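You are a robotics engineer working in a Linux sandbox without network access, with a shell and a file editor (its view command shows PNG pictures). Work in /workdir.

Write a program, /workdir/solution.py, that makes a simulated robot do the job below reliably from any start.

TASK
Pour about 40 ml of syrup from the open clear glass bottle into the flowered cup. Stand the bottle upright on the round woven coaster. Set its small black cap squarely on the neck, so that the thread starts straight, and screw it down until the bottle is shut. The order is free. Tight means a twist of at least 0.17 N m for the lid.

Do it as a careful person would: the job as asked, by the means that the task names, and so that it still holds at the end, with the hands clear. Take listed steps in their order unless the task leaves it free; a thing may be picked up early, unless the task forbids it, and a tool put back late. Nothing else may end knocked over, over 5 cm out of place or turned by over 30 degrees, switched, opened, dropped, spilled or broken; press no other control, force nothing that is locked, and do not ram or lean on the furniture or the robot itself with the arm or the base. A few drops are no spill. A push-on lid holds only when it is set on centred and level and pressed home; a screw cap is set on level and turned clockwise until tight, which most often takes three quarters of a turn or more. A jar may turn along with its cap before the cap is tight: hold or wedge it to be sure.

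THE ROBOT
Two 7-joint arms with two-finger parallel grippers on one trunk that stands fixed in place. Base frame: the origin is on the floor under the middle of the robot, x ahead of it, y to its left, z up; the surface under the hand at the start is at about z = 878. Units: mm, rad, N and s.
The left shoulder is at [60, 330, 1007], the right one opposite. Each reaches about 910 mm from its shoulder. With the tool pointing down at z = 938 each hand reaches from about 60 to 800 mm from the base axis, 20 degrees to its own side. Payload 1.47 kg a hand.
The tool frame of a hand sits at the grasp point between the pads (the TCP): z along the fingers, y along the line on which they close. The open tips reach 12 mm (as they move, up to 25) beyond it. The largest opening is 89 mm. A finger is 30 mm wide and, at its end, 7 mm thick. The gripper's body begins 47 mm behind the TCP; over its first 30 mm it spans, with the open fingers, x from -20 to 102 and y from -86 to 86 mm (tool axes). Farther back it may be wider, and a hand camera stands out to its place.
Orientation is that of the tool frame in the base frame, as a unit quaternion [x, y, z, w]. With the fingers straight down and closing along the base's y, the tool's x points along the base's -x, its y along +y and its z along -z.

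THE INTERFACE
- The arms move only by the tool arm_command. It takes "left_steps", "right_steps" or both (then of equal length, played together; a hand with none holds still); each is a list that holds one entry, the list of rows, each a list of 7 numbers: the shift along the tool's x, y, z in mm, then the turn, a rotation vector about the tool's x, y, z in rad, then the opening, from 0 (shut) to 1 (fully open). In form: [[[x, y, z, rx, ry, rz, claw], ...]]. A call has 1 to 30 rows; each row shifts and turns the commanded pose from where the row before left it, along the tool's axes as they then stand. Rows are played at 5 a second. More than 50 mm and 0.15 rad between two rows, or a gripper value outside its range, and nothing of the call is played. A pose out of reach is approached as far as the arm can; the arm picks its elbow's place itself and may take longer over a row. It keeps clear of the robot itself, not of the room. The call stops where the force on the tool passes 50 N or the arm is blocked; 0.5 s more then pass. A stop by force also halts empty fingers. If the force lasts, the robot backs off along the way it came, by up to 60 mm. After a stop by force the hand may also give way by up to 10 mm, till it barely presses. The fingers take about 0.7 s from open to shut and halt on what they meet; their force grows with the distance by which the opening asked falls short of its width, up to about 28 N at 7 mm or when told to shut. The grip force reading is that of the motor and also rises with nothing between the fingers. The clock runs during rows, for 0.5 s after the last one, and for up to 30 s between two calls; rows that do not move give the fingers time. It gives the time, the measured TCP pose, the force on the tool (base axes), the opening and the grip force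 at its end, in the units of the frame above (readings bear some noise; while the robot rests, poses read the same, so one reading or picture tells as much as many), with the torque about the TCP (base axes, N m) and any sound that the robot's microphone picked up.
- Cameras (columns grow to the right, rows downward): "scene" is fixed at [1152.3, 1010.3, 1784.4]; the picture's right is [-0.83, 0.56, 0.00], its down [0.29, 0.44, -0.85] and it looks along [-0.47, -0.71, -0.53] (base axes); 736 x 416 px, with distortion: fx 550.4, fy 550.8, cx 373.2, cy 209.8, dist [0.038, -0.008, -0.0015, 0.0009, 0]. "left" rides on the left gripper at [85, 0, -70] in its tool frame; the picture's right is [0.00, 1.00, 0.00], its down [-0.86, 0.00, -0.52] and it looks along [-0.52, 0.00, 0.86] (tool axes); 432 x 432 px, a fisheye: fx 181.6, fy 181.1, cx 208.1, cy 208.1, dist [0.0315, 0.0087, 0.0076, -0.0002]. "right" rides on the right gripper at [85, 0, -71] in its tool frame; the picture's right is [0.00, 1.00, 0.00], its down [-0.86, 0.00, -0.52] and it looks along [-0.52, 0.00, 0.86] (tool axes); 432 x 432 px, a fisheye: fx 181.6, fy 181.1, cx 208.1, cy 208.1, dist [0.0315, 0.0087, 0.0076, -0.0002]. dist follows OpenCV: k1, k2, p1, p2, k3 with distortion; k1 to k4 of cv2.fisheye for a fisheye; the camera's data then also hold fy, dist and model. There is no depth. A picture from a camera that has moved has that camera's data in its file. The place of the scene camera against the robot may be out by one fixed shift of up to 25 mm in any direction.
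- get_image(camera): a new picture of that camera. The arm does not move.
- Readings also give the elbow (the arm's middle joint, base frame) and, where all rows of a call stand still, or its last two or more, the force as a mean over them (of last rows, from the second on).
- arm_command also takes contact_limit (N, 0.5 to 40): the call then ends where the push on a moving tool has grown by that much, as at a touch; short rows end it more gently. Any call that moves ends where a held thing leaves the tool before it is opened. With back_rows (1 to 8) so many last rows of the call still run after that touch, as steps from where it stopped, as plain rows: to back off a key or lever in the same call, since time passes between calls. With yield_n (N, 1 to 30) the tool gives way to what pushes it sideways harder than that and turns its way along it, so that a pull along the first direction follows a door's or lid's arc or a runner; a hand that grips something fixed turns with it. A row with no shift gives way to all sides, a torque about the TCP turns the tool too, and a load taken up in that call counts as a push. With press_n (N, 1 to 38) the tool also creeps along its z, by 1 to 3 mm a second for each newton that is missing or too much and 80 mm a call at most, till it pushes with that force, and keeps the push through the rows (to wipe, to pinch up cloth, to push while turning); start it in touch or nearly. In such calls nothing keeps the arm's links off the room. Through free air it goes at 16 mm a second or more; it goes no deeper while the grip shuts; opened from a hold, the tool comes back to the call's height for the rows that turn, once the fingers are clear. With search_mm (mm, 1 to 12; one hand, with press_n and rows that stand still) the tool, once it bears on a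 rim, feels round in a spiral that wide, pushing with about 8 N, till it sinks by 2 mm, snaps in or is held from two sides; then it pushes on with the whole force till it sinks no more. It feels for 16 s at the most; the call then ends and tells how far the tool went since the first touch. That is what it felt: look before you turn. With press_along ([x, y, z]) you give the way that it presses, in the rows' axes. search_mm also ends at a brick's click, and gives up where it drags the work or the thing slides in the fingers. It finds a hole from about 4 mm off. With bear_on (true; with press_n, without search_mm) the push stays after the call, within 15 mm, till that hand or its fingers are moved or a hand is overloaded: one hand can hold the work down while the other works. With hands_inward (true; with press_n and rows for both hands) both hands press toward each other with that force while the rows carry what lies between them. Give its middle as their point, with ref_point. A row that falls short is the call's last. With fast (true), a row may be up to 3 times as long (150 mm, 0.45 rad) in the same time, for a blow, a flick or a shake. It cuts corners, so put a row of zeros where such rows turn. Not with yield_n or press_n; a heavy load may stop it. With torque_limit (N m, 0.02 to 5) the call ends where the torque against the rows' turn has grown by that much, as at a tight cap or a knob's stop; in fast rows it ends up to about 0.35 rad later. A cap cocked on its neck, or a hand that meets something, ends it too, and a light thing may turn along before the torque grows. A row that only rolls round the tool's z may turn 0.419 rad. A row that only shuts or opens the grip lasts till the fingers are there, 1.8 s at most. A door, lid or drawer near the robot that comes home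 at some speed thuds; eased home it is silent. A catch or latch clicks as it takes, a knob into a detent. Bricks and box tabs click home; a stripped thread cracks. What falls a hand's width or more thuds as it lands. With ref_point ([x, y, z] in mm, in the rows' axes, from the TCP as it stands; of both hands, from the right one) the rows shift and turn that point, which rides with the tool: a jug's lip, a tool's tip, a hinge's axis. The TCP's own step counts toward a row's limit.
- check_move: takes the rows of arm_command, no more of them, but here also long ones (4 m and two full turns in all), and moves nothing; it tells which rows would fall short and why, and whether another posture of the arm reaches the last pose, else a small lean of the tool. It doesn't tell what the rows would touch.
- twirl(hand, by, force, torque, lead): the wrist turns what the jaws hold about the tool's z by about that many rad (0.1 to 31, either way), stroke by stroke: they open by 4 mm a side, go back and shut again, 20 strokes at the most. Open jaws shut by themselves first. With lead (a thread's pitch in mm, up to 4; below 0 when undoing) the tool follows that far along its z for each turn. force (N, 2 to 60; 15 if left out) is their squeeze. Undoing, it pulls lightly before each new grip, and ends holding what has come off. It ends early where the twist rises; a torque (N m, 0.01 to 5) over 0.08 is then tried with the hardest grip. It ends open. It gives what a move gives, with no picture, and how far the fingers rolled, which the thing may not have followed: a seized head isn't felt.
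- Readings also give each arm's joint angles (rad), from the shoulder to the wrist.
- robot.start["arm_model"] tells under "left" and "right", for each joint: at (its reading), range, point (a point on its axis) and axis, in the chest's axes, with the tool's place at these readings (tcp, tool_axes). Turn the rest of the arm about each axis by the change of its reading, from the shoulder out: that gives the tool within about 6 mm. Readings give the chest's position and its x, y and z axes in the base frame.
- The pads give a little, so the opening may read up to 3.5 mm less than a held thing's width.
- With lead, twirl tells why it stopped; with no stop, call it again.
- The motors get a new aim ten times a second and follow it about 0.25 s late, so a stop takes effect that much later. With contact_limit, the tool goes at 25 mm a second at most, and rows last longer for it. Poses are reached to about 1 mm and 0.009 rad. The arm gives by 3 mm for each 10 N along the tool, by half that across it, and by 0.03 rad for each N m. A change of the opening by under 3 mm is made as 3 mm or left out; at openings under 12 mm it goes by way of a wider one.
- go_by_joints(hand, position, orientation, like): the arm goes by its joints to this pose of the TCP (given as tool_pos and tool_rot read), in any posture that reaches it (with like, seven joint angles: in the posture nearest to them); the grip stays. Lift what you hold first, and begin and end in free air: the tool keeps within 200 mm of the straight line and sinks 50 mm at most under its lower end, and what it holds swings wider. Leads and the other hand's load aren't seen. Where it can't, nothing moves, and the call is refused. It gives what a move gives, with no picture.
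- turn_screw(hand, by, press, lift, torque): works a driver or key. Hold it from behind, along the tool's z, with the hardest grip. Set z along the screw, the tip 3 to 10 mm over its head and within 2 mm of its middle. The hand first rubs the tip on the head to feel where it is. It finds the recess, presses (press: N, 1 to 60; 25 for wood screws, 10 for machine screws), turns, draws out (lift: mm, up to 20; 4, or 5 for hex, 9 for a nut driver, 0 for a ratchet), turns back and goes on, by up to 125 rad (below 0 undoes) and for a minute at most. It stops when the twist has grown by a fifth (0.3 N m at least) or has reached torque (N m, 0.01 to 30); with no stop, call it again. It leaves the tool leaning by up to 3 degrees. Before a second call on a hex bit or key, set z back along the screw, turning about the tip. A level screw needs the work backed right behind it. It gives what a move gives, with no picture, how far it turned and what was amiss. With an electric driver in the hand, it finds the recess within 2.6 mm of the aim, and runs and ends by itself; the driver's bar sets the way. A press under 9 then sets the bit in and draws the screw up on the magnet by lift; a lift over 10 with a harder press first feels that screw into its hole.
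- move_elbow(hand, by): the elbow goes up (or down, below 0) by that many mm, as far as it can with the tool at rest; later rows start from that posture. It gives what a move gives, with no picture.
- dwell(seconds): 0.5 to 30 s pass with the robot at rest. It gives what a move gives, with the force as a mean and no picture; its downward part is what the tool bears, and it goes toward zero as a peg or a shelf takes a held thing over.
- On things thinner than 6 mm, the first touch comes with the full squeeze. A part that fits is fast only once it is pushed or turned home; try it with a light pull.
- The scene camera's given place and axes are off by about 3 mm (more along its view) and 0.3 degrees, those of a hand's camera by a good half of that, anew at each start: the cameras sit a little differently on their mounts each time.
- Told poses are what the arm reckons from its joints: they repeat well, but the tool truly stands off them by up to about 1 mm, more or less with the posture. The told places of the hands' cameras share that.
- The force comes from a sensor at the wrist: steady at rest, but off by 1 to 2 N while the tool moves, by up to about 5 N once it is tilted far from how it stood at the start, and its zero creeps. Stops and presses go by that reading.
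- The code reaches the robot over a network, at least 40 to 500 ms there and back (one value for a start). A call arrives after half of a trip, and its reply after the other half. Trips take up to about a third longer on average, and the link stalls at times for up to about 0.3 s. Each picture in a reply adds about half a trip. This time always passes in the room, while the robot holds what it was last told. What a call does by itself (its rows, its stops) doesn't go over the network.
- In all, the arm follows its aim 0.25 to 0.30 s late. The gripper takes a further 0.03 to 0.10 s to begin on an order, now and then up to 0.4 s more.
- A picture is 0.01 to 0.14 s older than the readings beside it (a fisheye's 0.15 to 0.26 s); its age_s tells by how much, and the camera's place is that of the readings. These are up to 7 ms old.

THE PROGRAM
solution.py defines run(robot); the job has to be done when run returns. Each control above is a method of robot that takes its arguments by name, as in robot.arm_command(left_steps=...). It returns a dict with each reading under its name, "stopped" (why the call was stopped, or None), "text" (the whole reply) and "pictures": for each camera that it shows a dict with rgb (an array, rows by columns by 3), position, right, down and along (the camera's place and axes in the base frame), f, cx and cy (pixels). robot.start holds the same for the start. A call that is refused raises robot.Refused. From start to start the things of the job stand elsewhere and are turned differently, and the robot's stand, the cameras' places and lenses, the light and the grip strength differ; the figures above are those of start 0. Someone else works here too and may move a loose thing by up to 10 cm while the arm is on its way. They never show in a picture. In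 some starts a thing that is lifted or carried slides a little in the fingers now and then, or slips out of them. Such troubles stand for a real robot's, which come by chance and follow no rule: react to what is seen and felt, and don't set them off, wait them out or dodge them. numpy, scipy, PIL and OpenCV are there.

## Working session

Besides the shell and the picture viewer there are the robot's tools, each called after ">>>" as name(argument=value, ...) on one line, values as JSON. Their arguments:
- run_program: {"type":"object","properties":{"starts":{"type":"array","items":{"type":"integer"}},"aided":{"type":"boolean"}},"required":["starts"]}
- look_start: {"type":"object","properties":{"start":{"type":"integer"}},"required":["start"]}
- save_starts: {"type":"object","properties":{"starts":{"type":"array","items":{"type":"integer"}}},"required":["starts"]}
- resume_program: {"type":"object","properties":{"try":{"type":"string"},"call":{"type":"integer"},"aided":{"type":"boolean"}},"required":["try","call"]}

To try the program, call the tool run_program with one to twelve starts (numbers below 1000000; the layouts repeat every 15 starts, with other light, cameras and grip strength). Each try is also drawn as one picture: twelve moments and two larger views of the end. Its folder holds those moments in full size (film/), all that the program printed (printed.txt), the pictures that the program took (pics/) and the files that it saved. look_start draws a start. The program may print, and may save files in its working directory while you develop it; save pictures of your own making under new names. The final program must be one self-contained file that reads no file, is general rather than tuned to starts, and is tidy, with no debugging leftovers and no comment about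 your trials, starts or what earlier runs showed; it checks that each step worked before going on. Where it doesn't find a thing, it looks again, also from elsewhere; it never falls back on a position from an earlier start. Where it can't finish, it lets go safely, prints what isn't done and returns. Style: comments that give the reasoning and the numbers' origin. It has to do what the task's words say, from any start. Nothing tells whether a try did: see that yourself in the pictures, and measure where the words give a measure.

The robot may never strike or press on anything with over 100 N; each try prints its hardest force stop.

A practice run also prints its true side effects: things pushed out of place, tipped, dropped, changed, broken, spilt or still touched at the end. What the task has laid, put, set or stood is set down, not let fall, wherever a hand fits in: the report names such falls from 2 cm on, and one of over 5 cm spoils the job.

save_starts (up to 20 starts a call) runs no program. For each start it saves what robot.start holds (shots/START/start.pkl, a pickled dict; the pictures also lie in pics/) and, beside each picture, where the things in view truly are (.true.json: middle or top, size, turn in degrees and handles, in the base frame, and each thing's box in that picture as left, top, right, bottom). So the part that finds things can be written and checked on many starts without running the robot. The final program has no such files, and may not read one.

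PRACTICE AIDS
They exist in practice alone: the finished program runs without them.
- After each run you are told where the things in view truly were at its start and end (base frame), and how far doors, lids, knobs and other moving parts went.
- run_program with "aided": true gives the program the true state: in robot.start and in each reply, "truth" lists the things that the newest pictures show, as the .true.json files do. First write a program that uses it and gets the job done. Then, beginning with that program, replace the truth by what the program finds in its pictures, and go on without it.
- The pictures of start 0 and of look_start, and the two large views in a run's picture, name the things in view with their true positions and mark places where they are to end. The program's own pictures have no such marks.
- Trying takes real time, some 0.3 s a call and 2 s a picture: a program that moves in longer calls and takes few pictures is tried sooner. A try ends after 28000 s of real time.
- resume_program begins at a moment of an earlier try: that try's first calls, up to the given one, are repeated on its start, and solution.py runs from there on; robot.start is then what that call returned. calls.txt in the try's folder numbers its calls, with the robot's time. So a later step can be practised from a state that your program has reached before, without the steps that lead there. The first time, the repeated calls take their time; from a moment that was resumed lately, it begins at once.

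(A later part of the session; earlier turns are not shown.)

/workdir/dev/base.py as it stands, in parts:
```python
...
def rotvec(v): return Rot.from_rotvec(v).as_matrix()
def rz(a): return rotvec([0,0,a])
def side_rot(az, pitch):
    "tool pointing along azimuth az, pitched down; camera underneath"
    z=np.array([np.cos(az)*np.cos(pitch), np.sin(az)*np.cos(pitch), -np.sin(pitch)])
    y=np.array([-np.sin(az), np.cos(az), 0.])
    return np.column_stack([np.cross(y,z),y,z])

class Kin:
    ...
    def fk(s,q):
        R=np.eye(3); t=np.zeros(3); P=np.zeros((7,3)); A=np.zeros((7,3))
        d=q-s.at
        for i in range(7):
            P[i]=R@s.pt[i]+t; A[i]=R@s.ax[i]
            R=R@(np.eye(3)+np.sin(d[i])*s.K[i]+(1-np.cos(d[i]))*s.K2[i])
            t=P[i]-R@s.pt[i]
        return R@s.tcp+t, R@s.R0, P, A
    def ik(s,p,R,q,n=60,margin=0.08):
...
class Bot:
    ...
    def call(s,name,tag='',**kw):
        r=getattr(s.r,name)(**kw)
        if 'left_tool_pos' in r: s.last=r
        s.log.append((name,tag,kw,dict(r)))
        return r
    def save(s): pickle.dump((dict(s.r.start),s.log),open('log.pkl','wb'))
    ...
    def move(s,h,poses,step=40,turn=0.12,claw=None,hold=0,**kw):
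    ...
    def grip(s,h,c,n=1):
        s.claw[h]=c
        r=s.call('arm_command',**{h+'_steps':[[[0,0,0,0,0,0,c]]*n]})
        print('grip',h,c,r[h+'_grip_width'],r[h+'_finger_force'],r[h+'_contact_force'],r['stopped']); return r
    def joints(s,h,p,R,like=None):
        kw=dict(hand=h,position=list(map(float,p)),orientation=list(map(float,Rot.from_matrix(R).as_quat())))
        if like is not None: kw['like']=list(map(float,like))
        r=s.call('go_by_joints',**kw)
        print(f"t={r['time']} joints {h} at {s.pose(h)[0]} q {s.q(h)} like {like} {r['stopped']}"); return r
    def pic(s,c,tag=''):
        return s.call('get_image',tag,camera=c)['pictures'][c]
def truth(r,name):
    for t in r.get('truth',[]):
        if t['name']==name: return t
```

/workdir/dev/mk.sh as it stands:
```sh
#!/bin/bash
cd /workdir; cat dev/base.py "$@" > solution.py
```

View /workdir/pics/s.png

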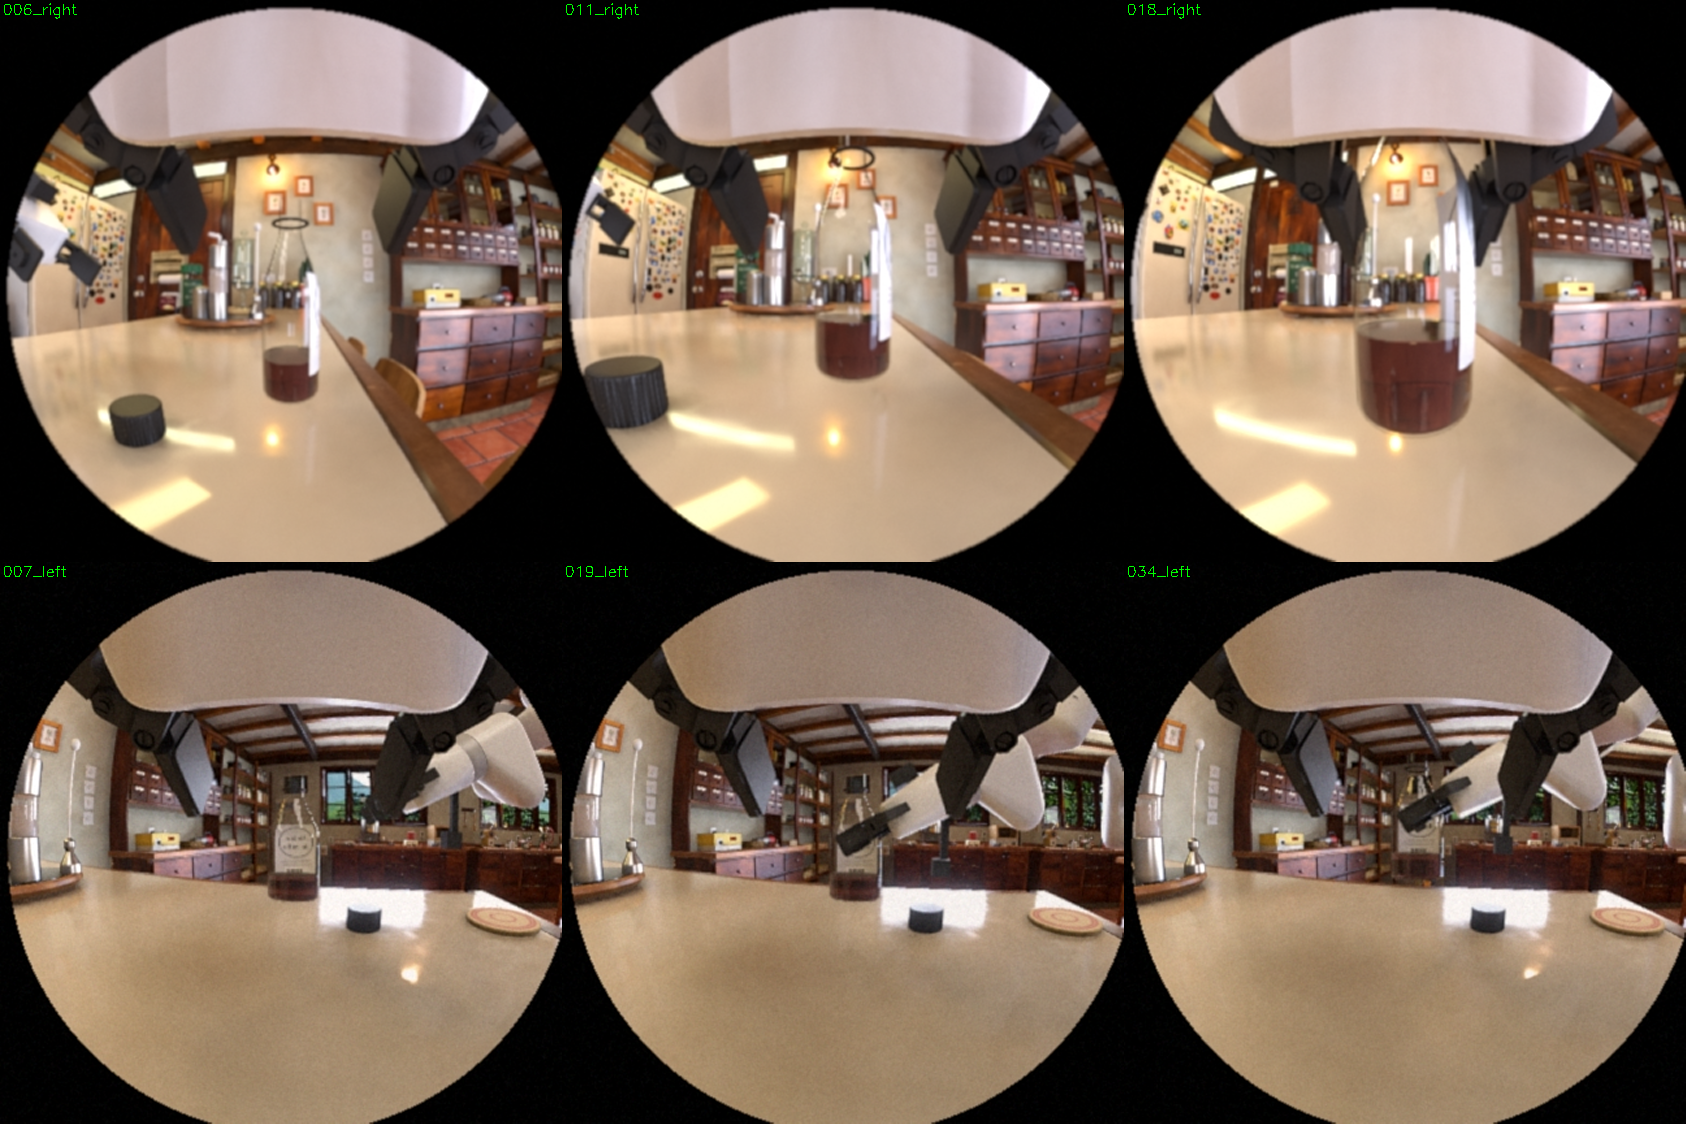

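```bash
cd /workdir; python3 -c "
import pickle
st,log=pickle.load(open('runs/002_start13/log.pkl','rb'))
for n,tag,kw,r in log:
    if 'right_mean force' in r: print(n,kw if n=='dwell' else '',r['time'],r['right_mean force'],r['left_mean force'])
print([ (n,list(r.keys())) for n,tag,kw,r in log if n=='get_image'][0])
print(log[4][3]['text'])
"; cat > dev/geo.py <<'EOF'
import numpy as np, cv2, json, pickle
def loadpic(f):
    c=json.load(open(f[:-4]+'.json')); c={k:(np.array(v) if isinstance(v,list) else v) for k,v in c.items()}
    c['rgb']=cv2.imread(f)[:,:,::-1].copy(); return c
def project(pic,P):
    d=np.asarray(P,float)-pic['position']
    x,y,z=d@pic['right'],d@pic['down'],d@pic['along']; k=pic['dist']
    if pic['model']=='fisheye':
        r=np.hypot(x,y)+1e-9; t=np.arctan2(r,z); t2=t*t
        s=t*(1+t2*(k[0]+t2*(k[1]+t2*(k[2]+t2*k[3]))))/r
        u,v=x*s,y*s
    else:
        z=np.maximum(z,1e-3); x=x/z;y=y/z; r2=x*x+y*y; s=1+r2*(k[0]+r2*(k[1]+r2*k[4]))
        u=x*s+2*k[2]*x*y+k[3]*(r2+2*x*x); v=y*s+k[2]*(r2+2*y*y)+2*k[3]*x*y
    return np.stack([pic['cx']+pic['f']*u,pic['cy']+pic['fy']*v],-1)
def warp(pic,origin,eu,ev,nu,nv,interp=cv2.INTER_CUBIC):
    U,V=np.meshgrid(np.arange(nu),np.arange(nv))
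    P=np.asarray(origin,float)+U[...,None]*np.asarray(eu,float)+V[...,None]*np.asarray(ev,float)
    uv=project(pic,P).astype(np.float32)
    return cv2.remap(pic['rgb'],uv[...,0],uv[...,1],interp)
def face(pic,c,w=120,z0=870,z1=1080,res=0.25,grid=True):
    "vertical plane through c facing the camera"
    d=np.array(c[:2])-pic['position'][:2]; d/=np.linalg.norm(d); e=np.array([d[1],-d[0],0])
    im=warp(pic,np.array([c[0],c[1],z1])-e*w/2,e*res,[0,0,-res],int(w/res),int((z1-z0)/res))[:,:,::-1].copy()
    if grid:
        for z in range(int(np.ceil(z0/10))*10,int(z1),10):
            y=int((z1-z)/res); cv2.line(im,(0,y),(12,y),(0,255,0),1); cv2.putText(im,str(z),(14,y+4),0,0.35,(0,255,0),1)
        for x in range(-int(w/20)*10,int(w/2)+1,10):
            u=int((x+w/2)/res); cv2.line(im,(u,0),(u,10),(0,255,0),1)
    return im
EOF
python3 -c "
import sys; sys.path.insert(0,'dev')
from geo import *
ims=[face(loadpic(f'runs/002_start13/pics/{n}.png'),[681,-244]) for n in ['006_right','011_right','018_right']]
ims.append(face(loadpic('shots/8/pics/000_scene.png'),[771,-39]))
cv2.imwrite('pics/s.png',np.hstack(ims))
"
```

```text
dwell {'seconds': 2} 16.4 [-0.15, 2.68, -0.36] [-1.59, 1.03, -4.52]
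arm_command  24.3 [-0.22, 2.79, -0.38] [-1.75, 1.0, -4.31]
dwell {'seconds': 1} 28.1 [-0.17, 2.91, -3.11] [-1.75, 0.98, -4.31]
dwell {'seconds': 1} 29.8 [-0.14, 2.91, -3.09] [-1.74, 0.97, -4.3]
dwell {'seconds': 3} 33.5 [-0.15, 2.93, -3.12] [-1.75, 0.96, -4.32]
dwell {'seconds': 3} 37.2 [-0.15, 2.93, -3.1] [-1.77, 0.96, -4.35]
dwell {'seconds': 10} 47.9 [-0.17, 2.92, -3.1] [-1.79, 0.92, -4.39]
dwell {'seconds': 10} 58.6 [-0.19, 2.9, -3.09] [-1.78, 0.95, -4.4]
dwell {'seconds': 30} 89.3 [-0.18, 2.84, -3.12] [-1.75, 0.99, -4.36]
('get_image', ['stopped', 'text', 'taken', 'truth', 'pictures'])
taken
```

View /workdir/pics/s.png

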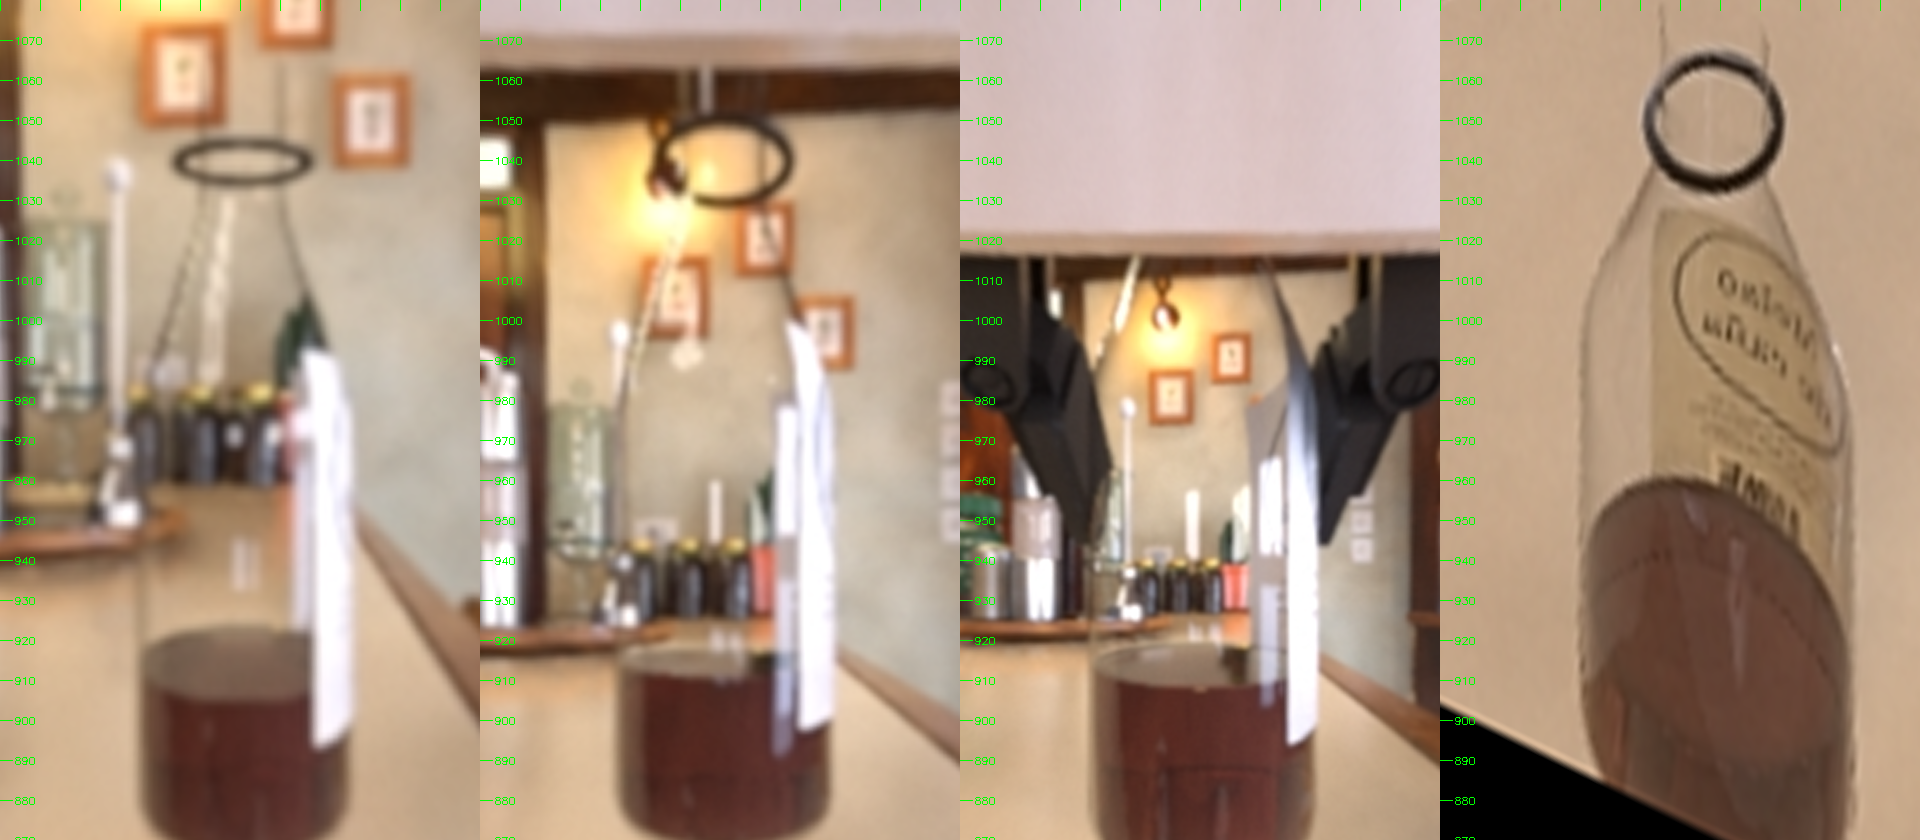

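```bash
cd /workdir && cat >> dev/base.py <<'EOF'

UP=np.array([0,0,1.])
def hv(a): return np.array([np.cos(a),np.sin(a),0.])
def track(k,q,poses,step=25,turn=0.1):
    "follow poses by damped least squares, steering away from the joint limits"
    q=np.array(q,float); p,R,_,_=k.fk(q); out=[]
    mid=(k.lo+k.hi)/2; half=(k.hi-k.lo)/2
    for p1,R1 in poses:
        w=Rot.from_matrix(R.T@R1).as_rotvec()
        n=max(1,int(np.ceil(max(np.linalg.norm(p1-p)/step,np.linalg.norm(w)/turn))))
        for i in range(1,n+1):
            q=k.ik(p+(p1-p)*i/n,R@rotvec(w*i/n),q,n=15,margin=0.02)
            if q is None: return None
            out.append(q)
        p,R=p1,R1
    return np.array(out)
def look_rot(cam_pos,target):
    "tool pose whose camera sits at cam_pos and looks at target"
    d=np.array(target,float)-cam_pos
    R=side_rot(np.arctan2(d[1],d[0]),np.arctan2(-d[2],np.hypot(d[0],d[1]))+np.radians(31))
    return np.array(cam_pos,float)-R@[85,0,-70],R
def pour_pose(cup,u_az,phi,theta,pitch,gh=90,back=5,lipz=965,short=8):
    u=hv(u_az); T=rotvec(np.cross(UP,u)*theta); a=u_az+phi
    top=183-gh
    tcp_from_lip=-T@(UP*top+u*13+hv(a)*back)
    f=np.clip((np.radians(75)-theta)/np.radians(75),0,1)
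    lip=np.array([cup[0],cup[1],0])-u*(short+105*f**1.5)
    drop=183*np.cos(theta)+(38-13)*np.sin(theta)
    lip[2]=max(lipz+max(0,np.degrees(np.pi/2-theta)*0.9)*(1-f),880+25+drop)
    return lip+tcp_from_lip, T@side_rot(a,pitch)
EOF
cat > dev/t2.py <<'EOF'
import sys; sys.path.insert(0,'/workdir/dev')
from base import *
d=pickle.load(open('/workdir/shots/6/start.pkl','rb'))
k=Kin(d['arm_model']['left'],np.array(d['chest position']))
P=np.radians(30)
az=np.radians(-52); g=np.array([494,-184,970.])-5*hv(az); R=side_rot(az,P)
cup=[697,186]
for name,seed in (('F1',[0.8,.3,0,2,-.3,-.46,-2.7]),('F2',[0.8,.3,0,1.8,2.6,.1,.5])):
    q=k.ik(g-hv(az)*110+UP*30,R,seed); print(name,q)
    for a in (-20,-40,-60,-80):
      for phi in (-90,-60,-45,45,60,90):
        ua=np.radians(a-phi)
        path=[(g,R),(g+UP*25,R)]+[pour_pose(cup,ua,np.radians(phi),np.radians(t),P) for t in range(0,106,15)]
        Q=track(k,q,path)
        if Q is None: continue
        m=np.minimum(Q-k.lo,k.hi-Q).min(0)
        zz=min(k.fk(x)[2][5][2] for x in Q)
        print('  ',a,phi,'end',Q[-1],'margin %.2f j%d'%(m.min(),m.argmin()+1),'wrist z %.0f'%zz,'maxstep %.2f'%np.abs(np.diff(Q,axis=0)).max())
EOF
python3 dev/t2.py
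```

```text
F1 None
numpy/linalg/_linalg.py:2431: RuntimeWarning: invalid value encountered in det
  r = _umath_linalg.det(a, signature=signature)
Traceback (most recent call last):
  File "/workdir/dev/t2.py", line 14, in <module>
    Q=track(k,q,path)
  File "/workdir/dev/base.py", line 100, in track
    w=Rot.from_matrix(R.T@R1).as_rotvec()
      ~~~~~~~~~~~~~~~^^^^^^^^
  File "scipy/spatial/transform/_rotation.pyx", line 1159, in scipy.spatial.transform._rotation.Rotation.from_matrix
numpy.linalg.LinAlgError: SVD did not converge
```

```bash
cd /workdir && cat > dev/e2.py <<'EOF'

def run(robot):
    b=Bot(robot)
    try:
        h='left'
        def chk(poses):
            rows=b.rows(h,poses,step=1000,turn=1.5)
            t=time.time(); r=b.call('check_move',left_steps=[rows]); print('CHECK',len(rows),round(time.time()-t,2),{k:v for k,v in r.items() if k!='truth'})
        P=np.radians(30)
        chk([(np.array([500,100,1150.]),side_rot(-1,P))])
        chk([(np.array([1000,100,1150.]),side_rot(0,P))])
        chk([(np.array([700,330,1150.]),side_rot(0,P))])
        chk([(np.array([700,330,1150.]),side_rot(0,P)),(np.array([700,330,1150.]),side_rot(0,P)@rz(1.5))])
        chk([(np.array([700,330,1150.]),side_rot(0,P)),(np.array([700,330,1150.]),side_rot(0,P)@rz(-1.5))])
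        b.joints('right',np.array([250,-500,1250.]),side_rot(0,np.pi/2))
        k=b.kin[h]
        for seed in ([0.5,.3,0,2,-1.0,-.8,-2.0],[0.5,.3,0,1.8,1.8,.6,1.2]):
            p=np.array([600,150,1120.]);R=side_rot(-1.1,P)
            q=k.ik(p,R,seed); b.joints(h,p,R,q)
            for i in range(3): b.move(h,[(p+[0,0,1-2*(i%2)],R)],hold=5)
            for i in range(4): b.move(h,[(p+[0,0,30-60*(i%2)],R)],step=10)
            for a in (-0.9,-0.7,-0.5,-0.3,-0.1,0.1,-0.3,-0.7,-1.1): b.move(h,[(p,side_rot(a,P))])
            for a in (0.4,0.8,1.2,1.6,0.8,0,-0.4,-0.8,-1.2,-1.6,-0.8,0): b.move(h,[(p,R@rz(a))])
    finally:
        b.save()
EOF
dev/mk.sh dev/e2.py
```

```text
(no output)
```

>>> run_program(starts=[6])

```text
start 6: the program ran to its end; ended at 115 s after 64 calls; force stops 0; side effects: none; picture: runs/003_start6/film.png
truly, at the start (base frame, mm): syrup bottle middle [494.0, -184.0, 971.0], turned -52.0 degrees; floral cup middle [697.0, 186.0, 914.0], turned 41.0 degrees; woven coaster middle [515.0, 24.0, 883.0], turned 5.0 degrees; lid middle [580.0, -200.0, 891.0], turned -90.0 degrees
truly, at the end (base frame, mm): syrup bottle middle [494.0, -184.0, 971.0], turned -52.0 degrees; floral cup middle [697.0, 186.0, 914.0], turned 41.0 degrees; woven coaster middle [515.0, 24.0, 883.0], turned 5.0 degrees; lid middle [580.0, -200.0, 891.0], turned -90.0 degrees
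7, 2.0, -0.4] w 88.8
t=87.8 left at [ 600.1  150.9 1120.7] err [0.1 0.9 0.7] rot [ 0.01 -0.21  0.23] q [-1.03 -0.78  1.3   2.24  0.85  0.23  3.08] F [-0.8, 1.7, -0.4] w 88.8
t=89.6 left at [ 599.9  149.5 1119.5] err [-0.1 -0.5 -0.5] rot [-0.07  0.19 -0.13] q [-0.59 -0.32  0.98  2.24  1.19  0.09  2.21] F [-0.4, 2.1, -0.5] w 88.8
t=91.2 left at [ 598.6  149.9 1120.3] err [-1.4 -0.1  0.3] rot [-0.15 -0.39  0.13] q [-0.43 -0.26  0.64  2.19  1.39  0.52  1.65] F [-0.3, 2.7, -0.8] w 88.8
t=92.8 left at [ 600.6  150.3 1120.1] err [0.6 0.3 0.1] rot [ 0.27  0.03 -0.05] q [-0.46 -0.08  0.51  2.01  1.21  0.96  1.47] F [0.7, 2.4, -1.0] w 88.8
t=94.4 left at [ 600.3  149.7 1119.9] err [ 0.3 -0.3 -0.1] rot [-0.02  0.38  0.14] q [-0.45 -0.08  0.5   2.01  1.22  0.96  1.07] F [0.9, 2.6, -0.8] w 88.8
t=96.0 left at [ 600.4  149.8 1120. ] err [ 0.4 -0.2  0. ] rot [ 0.11 -0.4  -0.29] q [-0.44 -0.08  0.48  2.01  1.22  0.96  0.65] F [1.1, 2.4, -0.7] w 88.8
t=97.6 left at [ 599.3  150.4 1120.2] err [-0.7  0.4  0.2] rot [-0.18  0.13  0.11] q [-0.42 -0.08  0.47  2.02  1.22  0.96  0.26] F [0.9, 2.3, -0.6] w 88.8
t=99.2 left at [ 600.6  149.9 1119.7] err [ 0.6 -0.1 -0.3] rot [ 0.19  0.08 -0.1 ] q [-0.41 -0.08  0.46  2.01  1.21  0.96 -0.14] F [0.6, 2.4, -0.7] w 88.8
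t=101.4 left at [ 599.9  150.2 1120.2] err [-0.1  0.2  0.2] rot [-0.13  0.13  0.25] q [-0.41 -0.08  0.46  2.02  1.22  0.96  0.67] F [0.9, 2.2, -0.5] w 88.8
t=103.7 left at [ 599.9  149.9 1119.7] err [-0.1 -0.1 -0.3] rot [-0.07  0.17 -0.16] q [-0.41 -0.08  0.46  2.01  1.22  0.96  1.46] F [1.3, 2.7, -0.6] w 88.8
t=105.3 left at [ 599.8  149.9 1120. ] err [-0.2 -0.1  0. ] rot [0.05 0.02 0.15] q [-0.41 -0.08  0.46  2.02  1.22  0.96  1.86] F [1.1, 2.7, -0.6] w 88.8
t=106.9 left at [ 600.   149.9 1120.3] err [ 0.  -0.1  0.3] rot [ 0.14 -0.16 -0.23] q [-0.41 -0.08  0.46  2.01  1.22  0.96  2.26] F [0.8, 2.4, -0.6] w 88.8
t=108.5 left at [ 600.3  150.2 1120.6] err [0.3 0.2 0.6] rot [-0.14 -0.11  0.25] q [-0.4  -0.08  0.46  2.02  1.22  0.95  2.66] F [0.9, 2.3, -0.6] w 88.8
t=110.1 left at [ 600.1  149.8 1119.4] err [ 0.1 -0.2 -0.6] rot [ 0.15 -0.05 -0.26] q [-0.4  -0.08  0.46  2.01  1.21  0.96  3.06] F [1.2, 2.4, -0.6] w 88.8
t=112.3 left at [ 599.6  150.4 1120. ] err [-0.4  0.4  0. ] rot [-0.14  0.11 -0.05] q [-0.38 -0.08  0.43  2.02  1.22  0.96  2.26] F [1.1, 2.4, -0.6] w 88.8
t=114.5 left at [ 599.5  149.6 1119.8] err [-0.5 -0.4 -0.2] rot [ 0.24 -0.02 -0.1 ] q [-0.36 -0.08  0.41  2.01  1.21  0.96  1.46] F [1.2, 2.5, -0.7] w 88.8
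```

```bash
cd /workdir; cut -c1-700 runs/003_start6/printed.txt | sed -e 's/ F .*//' -e 's/left at \[[^]]*\]//'
```

```text
CHECK 1 0.19 {'stopped': None, 'text': 'every row is in reach', 'every row is in reach': '', 'pictures': {}}
CHECK 1 0.47 {'stopped': None, 'text': 'left hand would fall short: row 1 (row 1: the arm is stretched; short by 177.0 mm and 0.262 rad; no clear posture reaches the last pose from here)', 'left hand would fall short': 'row 1 (row 1: the arm is stretched; short by 177.0 mm and 0.262 rad; no clear posture reaches the last pose from here)', 'pictures': {}}
CHECK 1 0.18 {'stopped': None, 'text': 'every row is in reach', 'every row is in reach': '', 'pictures': {}}
CHECK 2 0.57 {'stopped': None, 'text': 'left hand would fall short: row 2 (row 2: joint 7 at its end (1 is at the shoulder); short by 2.0 mm and 0.559 rad; another posture of the arm reaches the last pose)', 'left hand would fall short': 'row 2 (row 2: joint 7 at its end (1 is at the shoulder); short by 2.0 mm and 0.559 rad; another posture of the arm reaches the last pose)', 'pictures': {}}
CHECK 2 0.2 {'stopped': None, 'text': 'every row is in reach', 'every row is in reach': '', 'pictures': {}}
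t=7.3 joints right at [ 249.9 -499.7 1249.8] q [-1.31 -0.57  0.29  1.68  0.17  2.01  2.16] like None None
t=11.9 joints  q [ 0.08  0.4  -0.23  1.46 -1.93 -1.17 -1.67] like [ 0.09  0.4  -0.25  1.46 -1.93 -1.17 -1.67] None
t=14.0  err [-0.3 -0.2  0.1] rot [0.21 0.2  0.44] q [ 0.09  0.4  -0.24  1.46 -1.94 -1.16 -1.66]
t=16.0  err [-0.3  0.  -0.2] rot [-0.2  -0.05 -0.16] q [ 0.08  0.4  -0.23  1.46 -1.93 -1.17 -1.68]
t=18.0  err [ 0.8  0.4 -0.1] rot [-0.2  -0.05 -0.16] q [ 0.08  0.41 -0.23  1.45 -1.93 -1.18 -1.67]
t=19.4  err [-0.1 -0.6 -0.7] rot [ 0.57 -0.15  0.01] q [ 0.09  0.41 -0.25  1.34 -1.98 -1.21 -1.56]
t=21.4  err [-0.3 -0.4  0.8] rot [-0.25  0.    0.28] q [ 0.07  0.4  -0.21  1.57 -1.89 -1.13 -1.78]
t=23.4  err [ 0.2  0.4 -0.1] rot [ 0.42  0.17 -0.19] q [ 0.09  0.41 -0.24  1.33 -1.98 -1.22 -1.55]
t=25.4  err [ 0.2  0.1 -0.4] rot [-0.2  -0.05 -0.16] q [ 0.06  0.41 -0.21  1.56 -1.9  -1.13 -1.78]
t=26.7  err [-0.3  0.1  0.8] rot [-0.32 -0.09  0.08] q [ 0.12  0.23 -0.23  1.68 -1.92 -0.94 -1.63]
t=27.9  err [ 0.2  0.1 -0.6] rot [ 0.01  0.14 -0.32] q [ 0.18  0.1  -0.22  1.83 -1.95 -0.7  -1.5 ]
t=29.1  err [-0.3 -0.5 -0.2] rot [ 0.04 -0.01  0.34] q [ 0.25 -0.01 -0.19  1.9  -2.14 -0.44 -1.18]
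t=31.9  err [ 0.  -0.7 -0.5] rot [ 0.11  0.01 -0.02] q [-1.2  -0.27  1.19  1.95 -1.99 -0.45 -1.04]
t=33.2  err [0.1 0.3 0.7] rot [-0.17  0.05  0.07] q [-1.34 -0.59  1.22  1.91 -1.99 -0.54 -0.71]
t=34.4  err [-0.1  1.1 -0.3] rot [-0.04  0.04  0.07] q [-1.48 -0.9   1.2   1.79 -2.02 -0.7  -0.33]
t=36.0  err [ 0.3 -2.2  0.4] rot [ 0.34 -0.13 -0.  ] q [-1.2  -0.29  1.19  1.95 -1.98 -0.45 -1.05]
t=37.7  err [-0.2  0.7 -0.6] rot [-0.11 -0.19 -0.3 ] q [-1.03  0.22  1.15  1.78 -2.31 -0.54 -1.25]
t=39.4  err [-0.1  0.   0.9] rot [-0.1   0.14  0.14] q [-0.7   0.56  0.95  1.38 -2.59 -0.89 -1.3 ]
t=40.9  err [ 0.1  0.  -0.1] rot [ 0.32  0.01 -0.05] q [-0.73  0.59  1.03  1.36 -2.67 -0.88 -1.65]
t=42.5  err [-0.1  0.8 -0.1] rot [-0.41  0.04  0.19] q [-0.75  0.6   1.05  1.38 -2.67 -0.87 -2.05]
t=44.1  err [ 0.1 -1.1 -0.4] rot [ 0.34 -0.26  0.05] q [-0.73  0.59  1.03  1.37 -2.67 -0.87 -2.46]
t=45.7  err [0.3 0.5 0.1] rot [-0.08  0.12 -0.17] q [-0.76  0.63  1.11  1.36 -2.76 -0.87 -2.79]
t=47.9  err [ 0.   0.7 -0.1] rot [0.13 0.41 0.39] q [-0.68  0.54  0.9   1.38 -2.54 -0.9  -2.13]
t=50.1  err [-0.2 -0.8  0.5] rot [-0.13 -0.16 -0.38] q [-0.58  0.48  0.71  1.4  -2.39 -0.95 -1.45]
t=51.7  err [ 0.2  0.5 -0.2] rot [-0.06 -0.21  0.19] q [-0.53  0.46  0.62  1.42 -2.32 -0.96 -1.08]
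t=53.3  err [ 0.   0.4 -0.1] rot [0.16 0.49 0.01] q [-0.49  0.46  0.58  1.4  -2.32 -0.98 -0.67]
t=55.0  err [ 0.4 -0.7  0.3] rot [-0.08 -0.17 -0.1 ] q [-0.45  0.44  0.51  1.42 -2.26 -0.99 -0.32]
t=56.6  err [-0.2 -0.2 -0.6] rot [-0.09 -0.35  0.03] q [-0.41  0.42  0.44  1.44 -2.21 -1.    0.05]
t=59.0  err [-0.1  0.2  0.3] rot [-0.01  0.05 -0.11] q [-0.47  0.45  0.54  1.41 -2.28 -0.99 -0.7 ]
t=61.2  err [-0.2  0.7  0.7] rot [0.22 0.06 0.04] q [-0.58  0.48  0.72  1.4  -2.4  -0.95 -1.42]
t=66.4 joints  q [ 0.25 -0.07 -0.17  2.02  1.18  0.92  1.48] like [ 0.29 -0.07 -0.21  2.02  1.17  0.91  1.48] None
t=68.4  err [-0.4  0.  -0.8] rot [-0.15 -0.08 -0.24] q [ 0.25 -0.07 -0.17  2.02  1.17  0.92  1.48]
t=70.4  err [0.7 0.5 0.3] rot [0.35 0.11 0.41] q [ 0.25 -0.07 -0.17  2.02  1.16  0.91  1.49]
t=72.3  err [-0.2  0.   0.1] rot [-0.02 -0.05 -0.22] q [ 0.25 -0.07 -0.17  2.02  1.17  0.92  1.48]
t=73.7  err [0.  0.1 0.1] rot [-0.02 -0.05 -0.22] q [ 0.24 -0.09 -0.17  1.96  1.12  0.95  1.55]
t=75.9  err [ 0.1 -0.7  0. ] rot [-0.17 -0.05  0.33] q [ 0.25 -0.05 -0.16  2.07  1.23  0.88  1.4 ]
t=78.1  err [0.  0.2 0.1] rot [ 0.01  0.   -0.17] q [ 0.24 -0.09 -0.16  1.96  1.12  0.95  1.56]
t=80.3  err [ 0.2  0.4 -0.2] rot [ 0.01  0.   -0.17] q [ 0.24 -0.05 -0.16  2.06  1.23  0.9   1.4 ]
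t=81.6  err [-0.4 -0.9  0.2] rot [-0.03  0.4   0.25] q [ 0.27 -0.16 -0.09  2.13  1.2   0.65  1.6 ]
t=82.8  err [0.2 0.6 0.6] rot [ 0.14 -0.05  0.1 ] q [ 0.29 -0.2  -0.    2.2   1.22  0.38  1.73]
t=84.0  err [ 0.4  0.8 -0.4] rot [ 0.02  0.03 -0.1 ] q [ 0.28 -0.2   0.11  2.25  1.13  0.12  1.97]
t=85.3  err [-0.4 -0.7  0. ] rot [-0.   -0.34  0.08] q [-0.1  -0.22  0.51  2.33  0.66 -0.05  2.62]
t=86.6  err [ 0.6 -0.4 -0.4] rot [ 0.01  0.3  -0.23] q [-0.73 -0.41  1.09  2.32  0.53  0.01  3.02]
t=87.8  err [0.1 0.9 0.7] rot [ 0.01 -0.21  0.23] q [-1.03 -0.78  1.3   2.24  0.85  0.23  3.08]
t=89.6  err [-0.1 -0.5 -0.5] rot [-0.07  0.19 -0.13] q [-0.59 -0.32  0.98  2.24  1.19  0.09  2.21]
t=91.2  err [-1.4 -0.1  0.3] rot [-0.15 -0.39  0.13] q [-0.43 -0.26  0.64  2.19  1.39  0.52  1.65]
t=92.8  err [0.6 0.3 0.1] rot [ 0.27  0.03 -0.05] q [-0.46 -0.08  0.51  2.01  1.21  0.96  1.47]
t=94.4  err [ 0.3 -0.3 -0.1] rot [-0.02  0.38  0.14] q [-0.45 -0.08  0.5   2.01  1.22  0.96  1.07]
t=96.0  err [ 0.4 -0.2  0. ] rot [ 0.11 -0.4  -0.29] q [-0.44 -0.08  0.48  2.01  1.22  0.96  0.65]
t=97.6  err [-0.7  0.4  0.2] rot [-0.18  0.13  0.11] q [-0.42 -0.08  0.47  2.02  1.22  0.96  0.26]
t=99.2  err [ 0.6 -0.1 -0.3] rot [ 0.19  0.08 -0.1 ] q [-0.41 -0.08  0.46  2.01  1.21  0.96 -0.14]
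t=101.4  err [-0.1  0.2  0.2] rot [-0.13  0.13  0.25] q [-0.41 -0.08  0.46  2.02  1.22  0.96  0.67]
t=103.7  err [-0.1 -0.1 -0.3] rot [-0.07  0.17 -0.16] q [-0.41 -0.08  0.46  2.01  1.22  0.96  1.46]
t=105.3  err [-0.2 -0.1  0. ] rot [0.05 0.02 0.15] q [-0.41 -0.08  0.46  2.02  1.22  0.96  1.86]
t=106.9  err [ 0.  -0.1  0.3] rot [ 0.14 -0.16 -0.23] q [-0.41 -0.08  0.46  2.01  1.22  0.96  2.26]
t=108.5  err [0.3 0.2 0.6] rot [-0.14 -0.11  0.25] q [-0.4  -0.08  0.46  2.02  1.22  0.95  2.66]
t=110.1  err [ 0.1 -0.2 -0.6] rot [ 0.15 -0.05 -0.26] q [-0.4  -0.08  0.46  2.01  1.21  0.96  3.06]
t=112.3  err [-0.4  0.4  0. ] rot [-0.14  0.11 -0.05] q [-0.38 -0.08  0.43  2.02  1.22  0.96  2.26]
t=114.5  err [-0.5 -0.4 -0.2] rot [ 0.24 -0.02 -0.1 ] q [-0.36 -0.08  0.41  2.01  1.21  0.96  1.46]
```

```bash
cd /workdir && cat >> dev/base.py <<'EOF'

def bfk(s,Q):
    n=len(Q); R=np.tile(np.eye(3),(n,1,1)); t=np.zeros((n,3)); P=np.zeros((n,7,3)); A=np.zeros((n,7,3))
    d=Q-s.at; si=np.sin(d)[...,None,None]; co=1-np.cos(d)[...,None,None]
    for i in range(7):
        P[:,i]=R@s.pt[i]+t; A[:,i]=R@s.ax[i]
        R=R@(np.eye(3)+si[:,i]*s.K[i]+co[:,i]*s.K2[i])
        t=P[:,i]-R@s.pt[i]
    return R@s.tcp+t, R@s.R0, P, A
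def bik(s,p,R,Q,n=60,margin=0.08):
    Q=np.array(Q,float); lo,hi=s.lo+margin,s.hi-margin
    for it in range(n+1):
        pp,RR,P,A=bfk(s,Q)
        e=np.hstack([(p-pp)/300, Rot.from_matrix(R@RR.transpose(0,2,1)).as_rotvec()])
        err=np.linalg.norm(e,axis=1)
        if it==n or err.max()<1e-3: break
        J=np.concatenate([np.cross(A,pp[:,None]-P)/300,A],2).transpose(0,2,1)
        for rep in range(2):
            Jt=J.transpose(0,2,1)
            dq=(Jt@np.linalg.solve(J@Jt+0.001*np.eye(6),e[...,None]))[...,0]
            J=J*~(((Q<=lo)&(dq<0))|((Q>=hi)&(dq>0)))[:,None,:]
        dq*=np.minimum(1,0.5/(np.abs(dq).max(1,keepdims=True)+1e-9))
        Q=np.clip(Q+dq,lo,hi)
    return Q,err<4e-3
def dense(p,R,poses,step=25,turn=0.1):
    out=[]
    for p1,R1 in poses:
        w=Rot.from_matrix(R.T@R1).as_rotvec()
        n=max(1,int(np.ceil(max(np.linalg.norm(p1-p)/step,np.linalg.norm(w)/turn))))
        out+=[(p+(p1-p)*i/n,R@rotvec(w*i/n)) for i in range(1,n+1)]
        p,R=p1,R1
    return out
def btrack(k,Q,poses):
    p,R,_,_=k.fk(Q[0]); out=[Q]; ok=np.ones(len(Q),bool)
    for p1,R1 in dense(p,R,poses):
        Q,o=bik(k,p1,R1,Q,n=6,margin=0.02); ok&=o; out.append(Q)
        if not ok.any(): break
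    return np.array(out).transpose(1,0,2),ok
def postures(k,p,R):
    seeds=[[j1,0.2,j3,1.9,j5,j6,j7] for j1,j3 in((0.8,-0.6),(0.3,0),(-0.3,0.6)) for j5,j6,j7 in((-0.7,-.6,-2.5),(-1.9,-.8,-1.2),(1.2,.6,1.8),(2.4,.4,.6),(.7,-.6,2.5),(1.9,-.8,1.2),(-1.2,.6,-1.8),(-2.4,.4,-.6))]
    Q,ok=bik(k,p,R,seeds,margin=0.12); Q=Q[ok]; out=[]
    for q in Q:
        if all(np.abs(q-o).max()>0.3 for o in out): out.append(q)
    return np.array(out)
EOF
cat > dev/t2.py <<'EOF'
import sys; sys.path.insert(0,'/workdir/dev')
from base import *
d=pickle.load(open('/workdir/shots/6/start.pkl','rb'))
k=Kin(d['arm_model']['left'],np.array(d['chest position']))
P=np.radians(30)
az=np.radians(-52); g=np.array([494,-184,970.])-5*hv(az); R=side_rot(az,P)
cup=[697,186]
Q0=postures(k,g-hv(az)*110+UP*30,R); print(Q0)
t0=time.time()
for a in (-20,-40,-60,-80):
      for phi in (-90,-60,-45,45,60,90):
        ua=np.radians(a-phi)
        path=[(g,R),(g+UP*25,R)]+[pour_pose(cup,ua,np.radians(phi),np.radians(t),P) for t in range(0,106,15)]
        QQ,ok=btrack(k,Q0,path)
        res=[]
        for i in np.where(ok)[0]:
          Q=QQ[i]
          m=np.minimum(Q-k.lo,k.hi-Q).min(0)
          zz=bfk(k,Q)[2][:,5,2].min()
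          res.append((m.min(),i,m.argmin()+1,zz,np.abs(np.diff(Q,axis=0)).max(),Q[-1]))
        if res: print(a,phi,len(res),'margin %.2f seed %d j%d wrist z %.0f maxstep %.2f %s'%max(res,key=lambda r:r[0]))
print(time.time()-t0)
EOF
python3 dev/t2.py
```

```text
[[ 2.18  0.02 -1.41  2.54 -0.29 -0.47 -2.93]
 [ 1.08 -0.02 -0.18  2.14  2.86  0.03  0.28]
 [ 2.42 -0.12 -1.52  2.55  0.11 -0.46  2.93]
 [ 2.31 -0.3  -1.51  2.2  -2.49  0.1  -0.96]
 [ 2.33 -0.14 -1.5   2.13 -2.93  0.02 -0.36]
 [-0.91 -0.03  1.68  2.54 -0.31 -0.47 -2.91]
 [ 0.44 -0.02  0.46  2.14  2.82  0.03  0.32]
 [-0.72  0.12  1.62  2.55  0.12 -0.46  2.93]
 [-0.42 -0.1   1.34  2.18  2.57  0.08  0.66]]
-20 -90 8 margin 0.48 seed 8 j5 wrist z 1032 maxstep 0.51 [-2.31 -0.44  2.41  2.19  2.51  1.38  2.4 ]
-20 -60 7 margin 0.03 seed 8 j7 wrist z 1113 maxstep 0.51 [-2.53 -0.58  2.3   1.75  1.61  1.73  3.02]
-20 60 6 margin 0.48 seed 8 j2 wrist z 1029 maxstep 0.51 [-1.62 -1.54  1.53  2.    0.7   0.48  1.94]
-20 90 5 margin 0.13 seed 7 j7 wrist z 894 maxstep 0.55 [ 0.35  0.77 -0.15  1.98  0.43 -1.3   1.28]
-40 -90 8 margin 0.48 seed 8 j5 wrist z 1025 maxstep 0.51 [-2.47 -0.56  2.36  2.08  2.16  1.75  2.54]
-40 -60 3 margin 0.03 seed 1 j7 wrist z 1118 maxstep 0.24 [ 0.04  0.68 -0.22  1.38  1.21  1.87  3.02]
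-40 45 6 margin 0.48 seed 8 j5 wrist z 1072 maxstep 0.51 [-1.7  -1.43  1.5   1.87  0.73  0.67  1.68]
-40 60 6 margin 0.48 seed 8 j5 wrist z 1003 maxstep 0.51 [-1.73 -1.29  1.75  1.97  1.46  0.02  0.98]
-40 90 6 margin 0.13 seed 7 j7 wrist z 895 maxstep 0.55 [-0.13  0.82  0.22  1.9  -0.19 -1.25  1.26]
-60 -90 7 margin 0.35 seed 8 j1 wrist z 1021 maxstep 0.51 [-2.71 -0.73  2.42  1.8   1.9   2.08  2.62]
-60 45 3 margin 0.40 seed 8 j1 wrist z 1052 maxstep 0.51 [-1.74 -1.34  1.6   1.92  1.24  0.38  1.01]
-60 60 3 margin 0.35 seed 8 j1 wrist z 1052 maxstep 0.51 [-1.8  -1.28  1.65  1.87  2.47  0.36 -0.18]
-60 90 3 margin 0.20 seed 1 j5 wrist z 1040 maxstep 0.19 [-0.2   0.53  0.21  1.85  2.46  1.01 -1.43]
-80 -90 3 margin 0.20 seed 1 j5 wrist z 1015 maxstep 0.21 [-0.23  0.86  0.09  1.35  1.31  2.01  2.72]
-80 45 3 margin 0.20 seed 1 j5 wrist z 1055 maxstep 0.22 [ 1.    0.59 -0.94  2.02  0.28 -0.25  1.18]
-80 60 2 margin 0.20 seed 1 j5 wrist z 1114 maxstep 0.41 [ 0.21  0.4  -0.1   1.73  2.79  0.28 -1.73]
1.1663365364074707
```

```bash
cd /workdir && cat > dev/e3.py <<'EOF'

def run(robot):
    b=Bot(robot)
    try:
        D=np.radians
        bt=truth(robot.start,'syrup bottle'); c=np.array(bt['centre']); az=D(bt['yaw'])
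        cup=np.array(truth(robot.start,'floral cup')['centre'])
        h='left'; P=D(30); k=b.kin[h]
        R=side_rot(az,P); u=hv(az)
        g=np.array([c[0],c[1],970.])-5*u
        b.joints('right',np.array([300,-560,1250.]),side_rot(0,np.pi/2))
        pre=g-u*110+UP*30
        Q,ok=bik(k,pre+UP*80,R,[[0.9,0,0,2.14,2.82,0.03,0.32]],margin=0.2)
        b.joints(h,pre+UP*80,R,Q[0])
        b.move(h,[(pre,R),(g-u*60,R),(g,R)],step=20)
        b.grip(h,0); b.call('dwell',seconds=2); b.pic(h,'level')
        def weigh(tag,s=2):
            r=b.call('dwell',seconds=s); print('   ',tag,r['time'],r[h+'_mean force'],r[h+'_grip_width']); return r[h+'_mean force'][2]
        weigh('table')
        b.move(h,[(g+UP*25,R)],step=10); weigh('air'); b.pic(h,'level')
        ua=D(-130); phi=D(60)
        pp=lambda t: pour_pose(cup,ua,phi,D(t),P)
        print(b.call('check_move',left_steps=[b.rows(h,[pp(t) for t in range(0,106,15)],1000,1.5)])['text'])
        b.move(h,[pp(0)],step=20,turn=0.08); weigh('up'); b.pic(h,'level')
        p,Rr=look_rot(np.array([cup[0]-60,cup[1]-190,1080.]),[cup[0],cup[1],940])
        Q=postures(b.kin['right'],p,Rr); b.joints('right',p,Rr,Q[np.abs(Q).max(1).argmin()])
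        b.pic('right')
        b.move(h,[pp(t) for t in range(15,76,15)],step=20,turn=0.08)
        w0=weigh('ref',3); b.pic('right'); b.pic('scene'); b.pic(h)
        for t in (82,85,87,89,90,91,92,93,94,95,96,98,100,102,104):
            b.move(h,[pp(t)],step=20,turn=0.05)
            weigh(t,1); b.pic('right',t); weigh(t,1); weigh(t,1); weigh(t,1)
            b.move(h,[pp(75)],step=20,turn=0.08)
            w=weigh('ref',3)-w0; print('poured N',t,round(w,3))
            if w>0.5: break
        b.pic('right'); b.pic('scene'); b.pic(h)
        b.move(h,[pp(t) for t in range(60,-1,-15)],step=20,turn=0.08); weigh('up'); b.pic(h,'level'); b.pic('right')
    finally:
        b.save()
EOF
dev/mk.sh dev/e3.py
```

```text
(no output)
```

>>> run_program(starts=[6], aided=true)

```text
start 6: the program ran to its end; ended at 240 s after 124 calls; force stops 0; side effects: best cup tipped; spilled 41 ml or g; best cup was pushed out of place; syrup bottle is still touched; something was spilt; picture: runs/004_start6/film.png
truly, at the start (base frame, mm): syrup bottle middle [494.0, -184.0, 971.0], turned -52.0 degrees; floral cup middle [697.0, 186.0, 914.0], turned 41.0 degrees; woven coaster middle [515.0, 24.0, 883.0], turned 5.0 degrees; lid middle [580.0, -200.0, 891.0], turned -90.0 degrees
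truly, at the end (base frame, mm): syrup bottle middle [779.0, 284.0, 994.0], turned -60.0 degrees; woven coaster middle [515.0, 24.0, 883.0], turned 5.0 degrees; lid middle [580.0, -200.0, 891.0], turned -90.0 degrees; barley coffee jar middle [1135.0, 38.0, 985.0], turned -55.0 degrees; cinnamon shaker middle [1088.0, -19.0, 952.0], turned -90.0 degrees; lid middle [1135.0, 38.0, 1053.0], turned -55.0 degrees; salt mill middle [1070.0, -78.0, 976.0], turned -90.0 degrees
truly, parts that move: salt mill top turns from 0 (shut) to 360 (open) degrees: 0 at the start, 0 to 0 on the way, 0 at the end
=162.8 left at [758.9 265.1 969. ] err [-0.25 -1.7  -0.4 ] rot [0.16 0.07 0.28] q [-0.17  0.49  0.44  1.66  1.9  -0.11 -0.53] F [-0.4, 1.8, -3.2] w 52.1
    ref 166.5 [-0.62, 2.02, -3.34] 52.1
poured N 93 0.04
t=168.7 left at [758.1 265.8 986.9] err [ 0.34  0.65 -0.05] rot [-0.27 -0.02 -0.17] q [ 0.56  0.46 -0.48  1.69  2.75  0.14 -1.32] F [-0.5, 2.2, -3.6] w 52.1
    94 170.4 [-0.55, 2.23, -3.34] 52.1
    94 172.6 [-0.56, 2.24, -3.3] 52.1
    94 174.3 [-0.57, 2.22, -3.31] 52.1
    94 176.1 [-0.55, 2.23, -3.32] 52.1
t=178.8 left at [759.4 267.6 969. ] err [ 0.25  0.8  -0.4 ] rot [ 0.16 -0.26  0.01] q [-0.17  0.49  0.43  1.65  1.93 -0.1  -0.57] F [-0.5, 2.1, -3.3] w 51.5
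    ref 182.5 [-0.45, 1.99, -3.27] 51.5
poured N 94 0.11
t=184.8 left at [758.1 265.5 989.3] err [0.59 0.65 0.75] rot [ 0.14  0.15 -0.02] q [ 0.59  0.47 -0.51  1.69  2.78  0.14 -1.36] F [-0.7, 2.2, -3.4] w 51.5
    95 186.6 [-0.65, 2.05, -3.19] 51.5
    95 188.6 [-0.68, 2.09, -3.1] 51.5
    95 190.4 [-0.7, 2.05, -3.08] 51.5
    95 192.2 [-0.7, 2.04, -3.08] 51.5
t=194.1 left at [759.8 268.  968.8] err [ 0.65  1.2  -0.6 ] rot [-0.13 -0.04 -0.07] q [-0.2   0.5   0.47  1.65  1.91 -0.11 -0.55] F [0.0, 2.2, -3.1] w 51.5
    ref 197.8 [-0.7, 1.87, -2.91] 51.5
poured N 95 0.47
t=201.1 left at [756.5 264.1 991. ] err [-0.74 -0.42  0.86] rot [-0.14 -0.03  0.03] q [ 0.62  0.46 -0.55  1.7   2.83  0.15 -1.4 ] F [-0.6, 2.1, -3.2] w 51.5
    96 202.8 [-0.86, 2.15, -3.05] 51.5
    96 204.9 [-0.89, 2.16, -3.01] 51.5
    96 206.7 [-0.88, 2.15, -3.01] 51.5
    96 208.4 [-0.89, 2.15, -3.01] 51.5
t=210.2 left at [759.  266.  968.8] err [-0.15 -0.8  -0.6 ] rot [0.24 0.06 0.14] q [-0.21  0.51  0.49  1.64  1.96 -0.13 -0.61] F [-0.4, 1.5, -3.0] w 51.5
    ref 213.9 [-0.65, 1.86, -2.91] 51.5
poured N 96 0.47
t=216.3 left at [756.5 264.5 993.1] err [-0.14  0.69 -0.19] rot [-0.13  0.14 -0.25] q [ 0.65  0.47 -0.59  1.72  2.86  0.18 -1.44] F [-0.9, 2.3, -3.1] w 51.5
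    98 218.1 [-0.75, 1.99, -2.99] 51.5
    98 220.2 [-0.77, 1.99, -2.91] 51.5
    98 221.9 [-0.77, 1.99, -2.91] 51.5
    98 223.6 [-0.75, 2.01, -2.91] 51.5
t=226.2 left at [758.6 265.4 970.5] err [-0.55 -1.4   1.1 ] rot [ 0.43 -0.11  0.24] q [-0.18  0.5   0.45  1.65  1.94 -0.12 -0.58] F [-0.7, 2.0, -2.8] w 51.5
    ref 230.0 [-0.76, 1.86, -2.79] 51.5
poured N 98 0.59
t=236.9 left at [777.5 288.3 994.7] err [ 1.22  1.08 -0.3 ] rot [ 0.27 -0.15 -0.14] q [-0.29  0.78  0.14  1.15  1.01  1.24  1.35] F [1.1, 2.5, -2.8] w 51.5
    up 239.7 [0.96, 2.47, -2.84] 51.5
```

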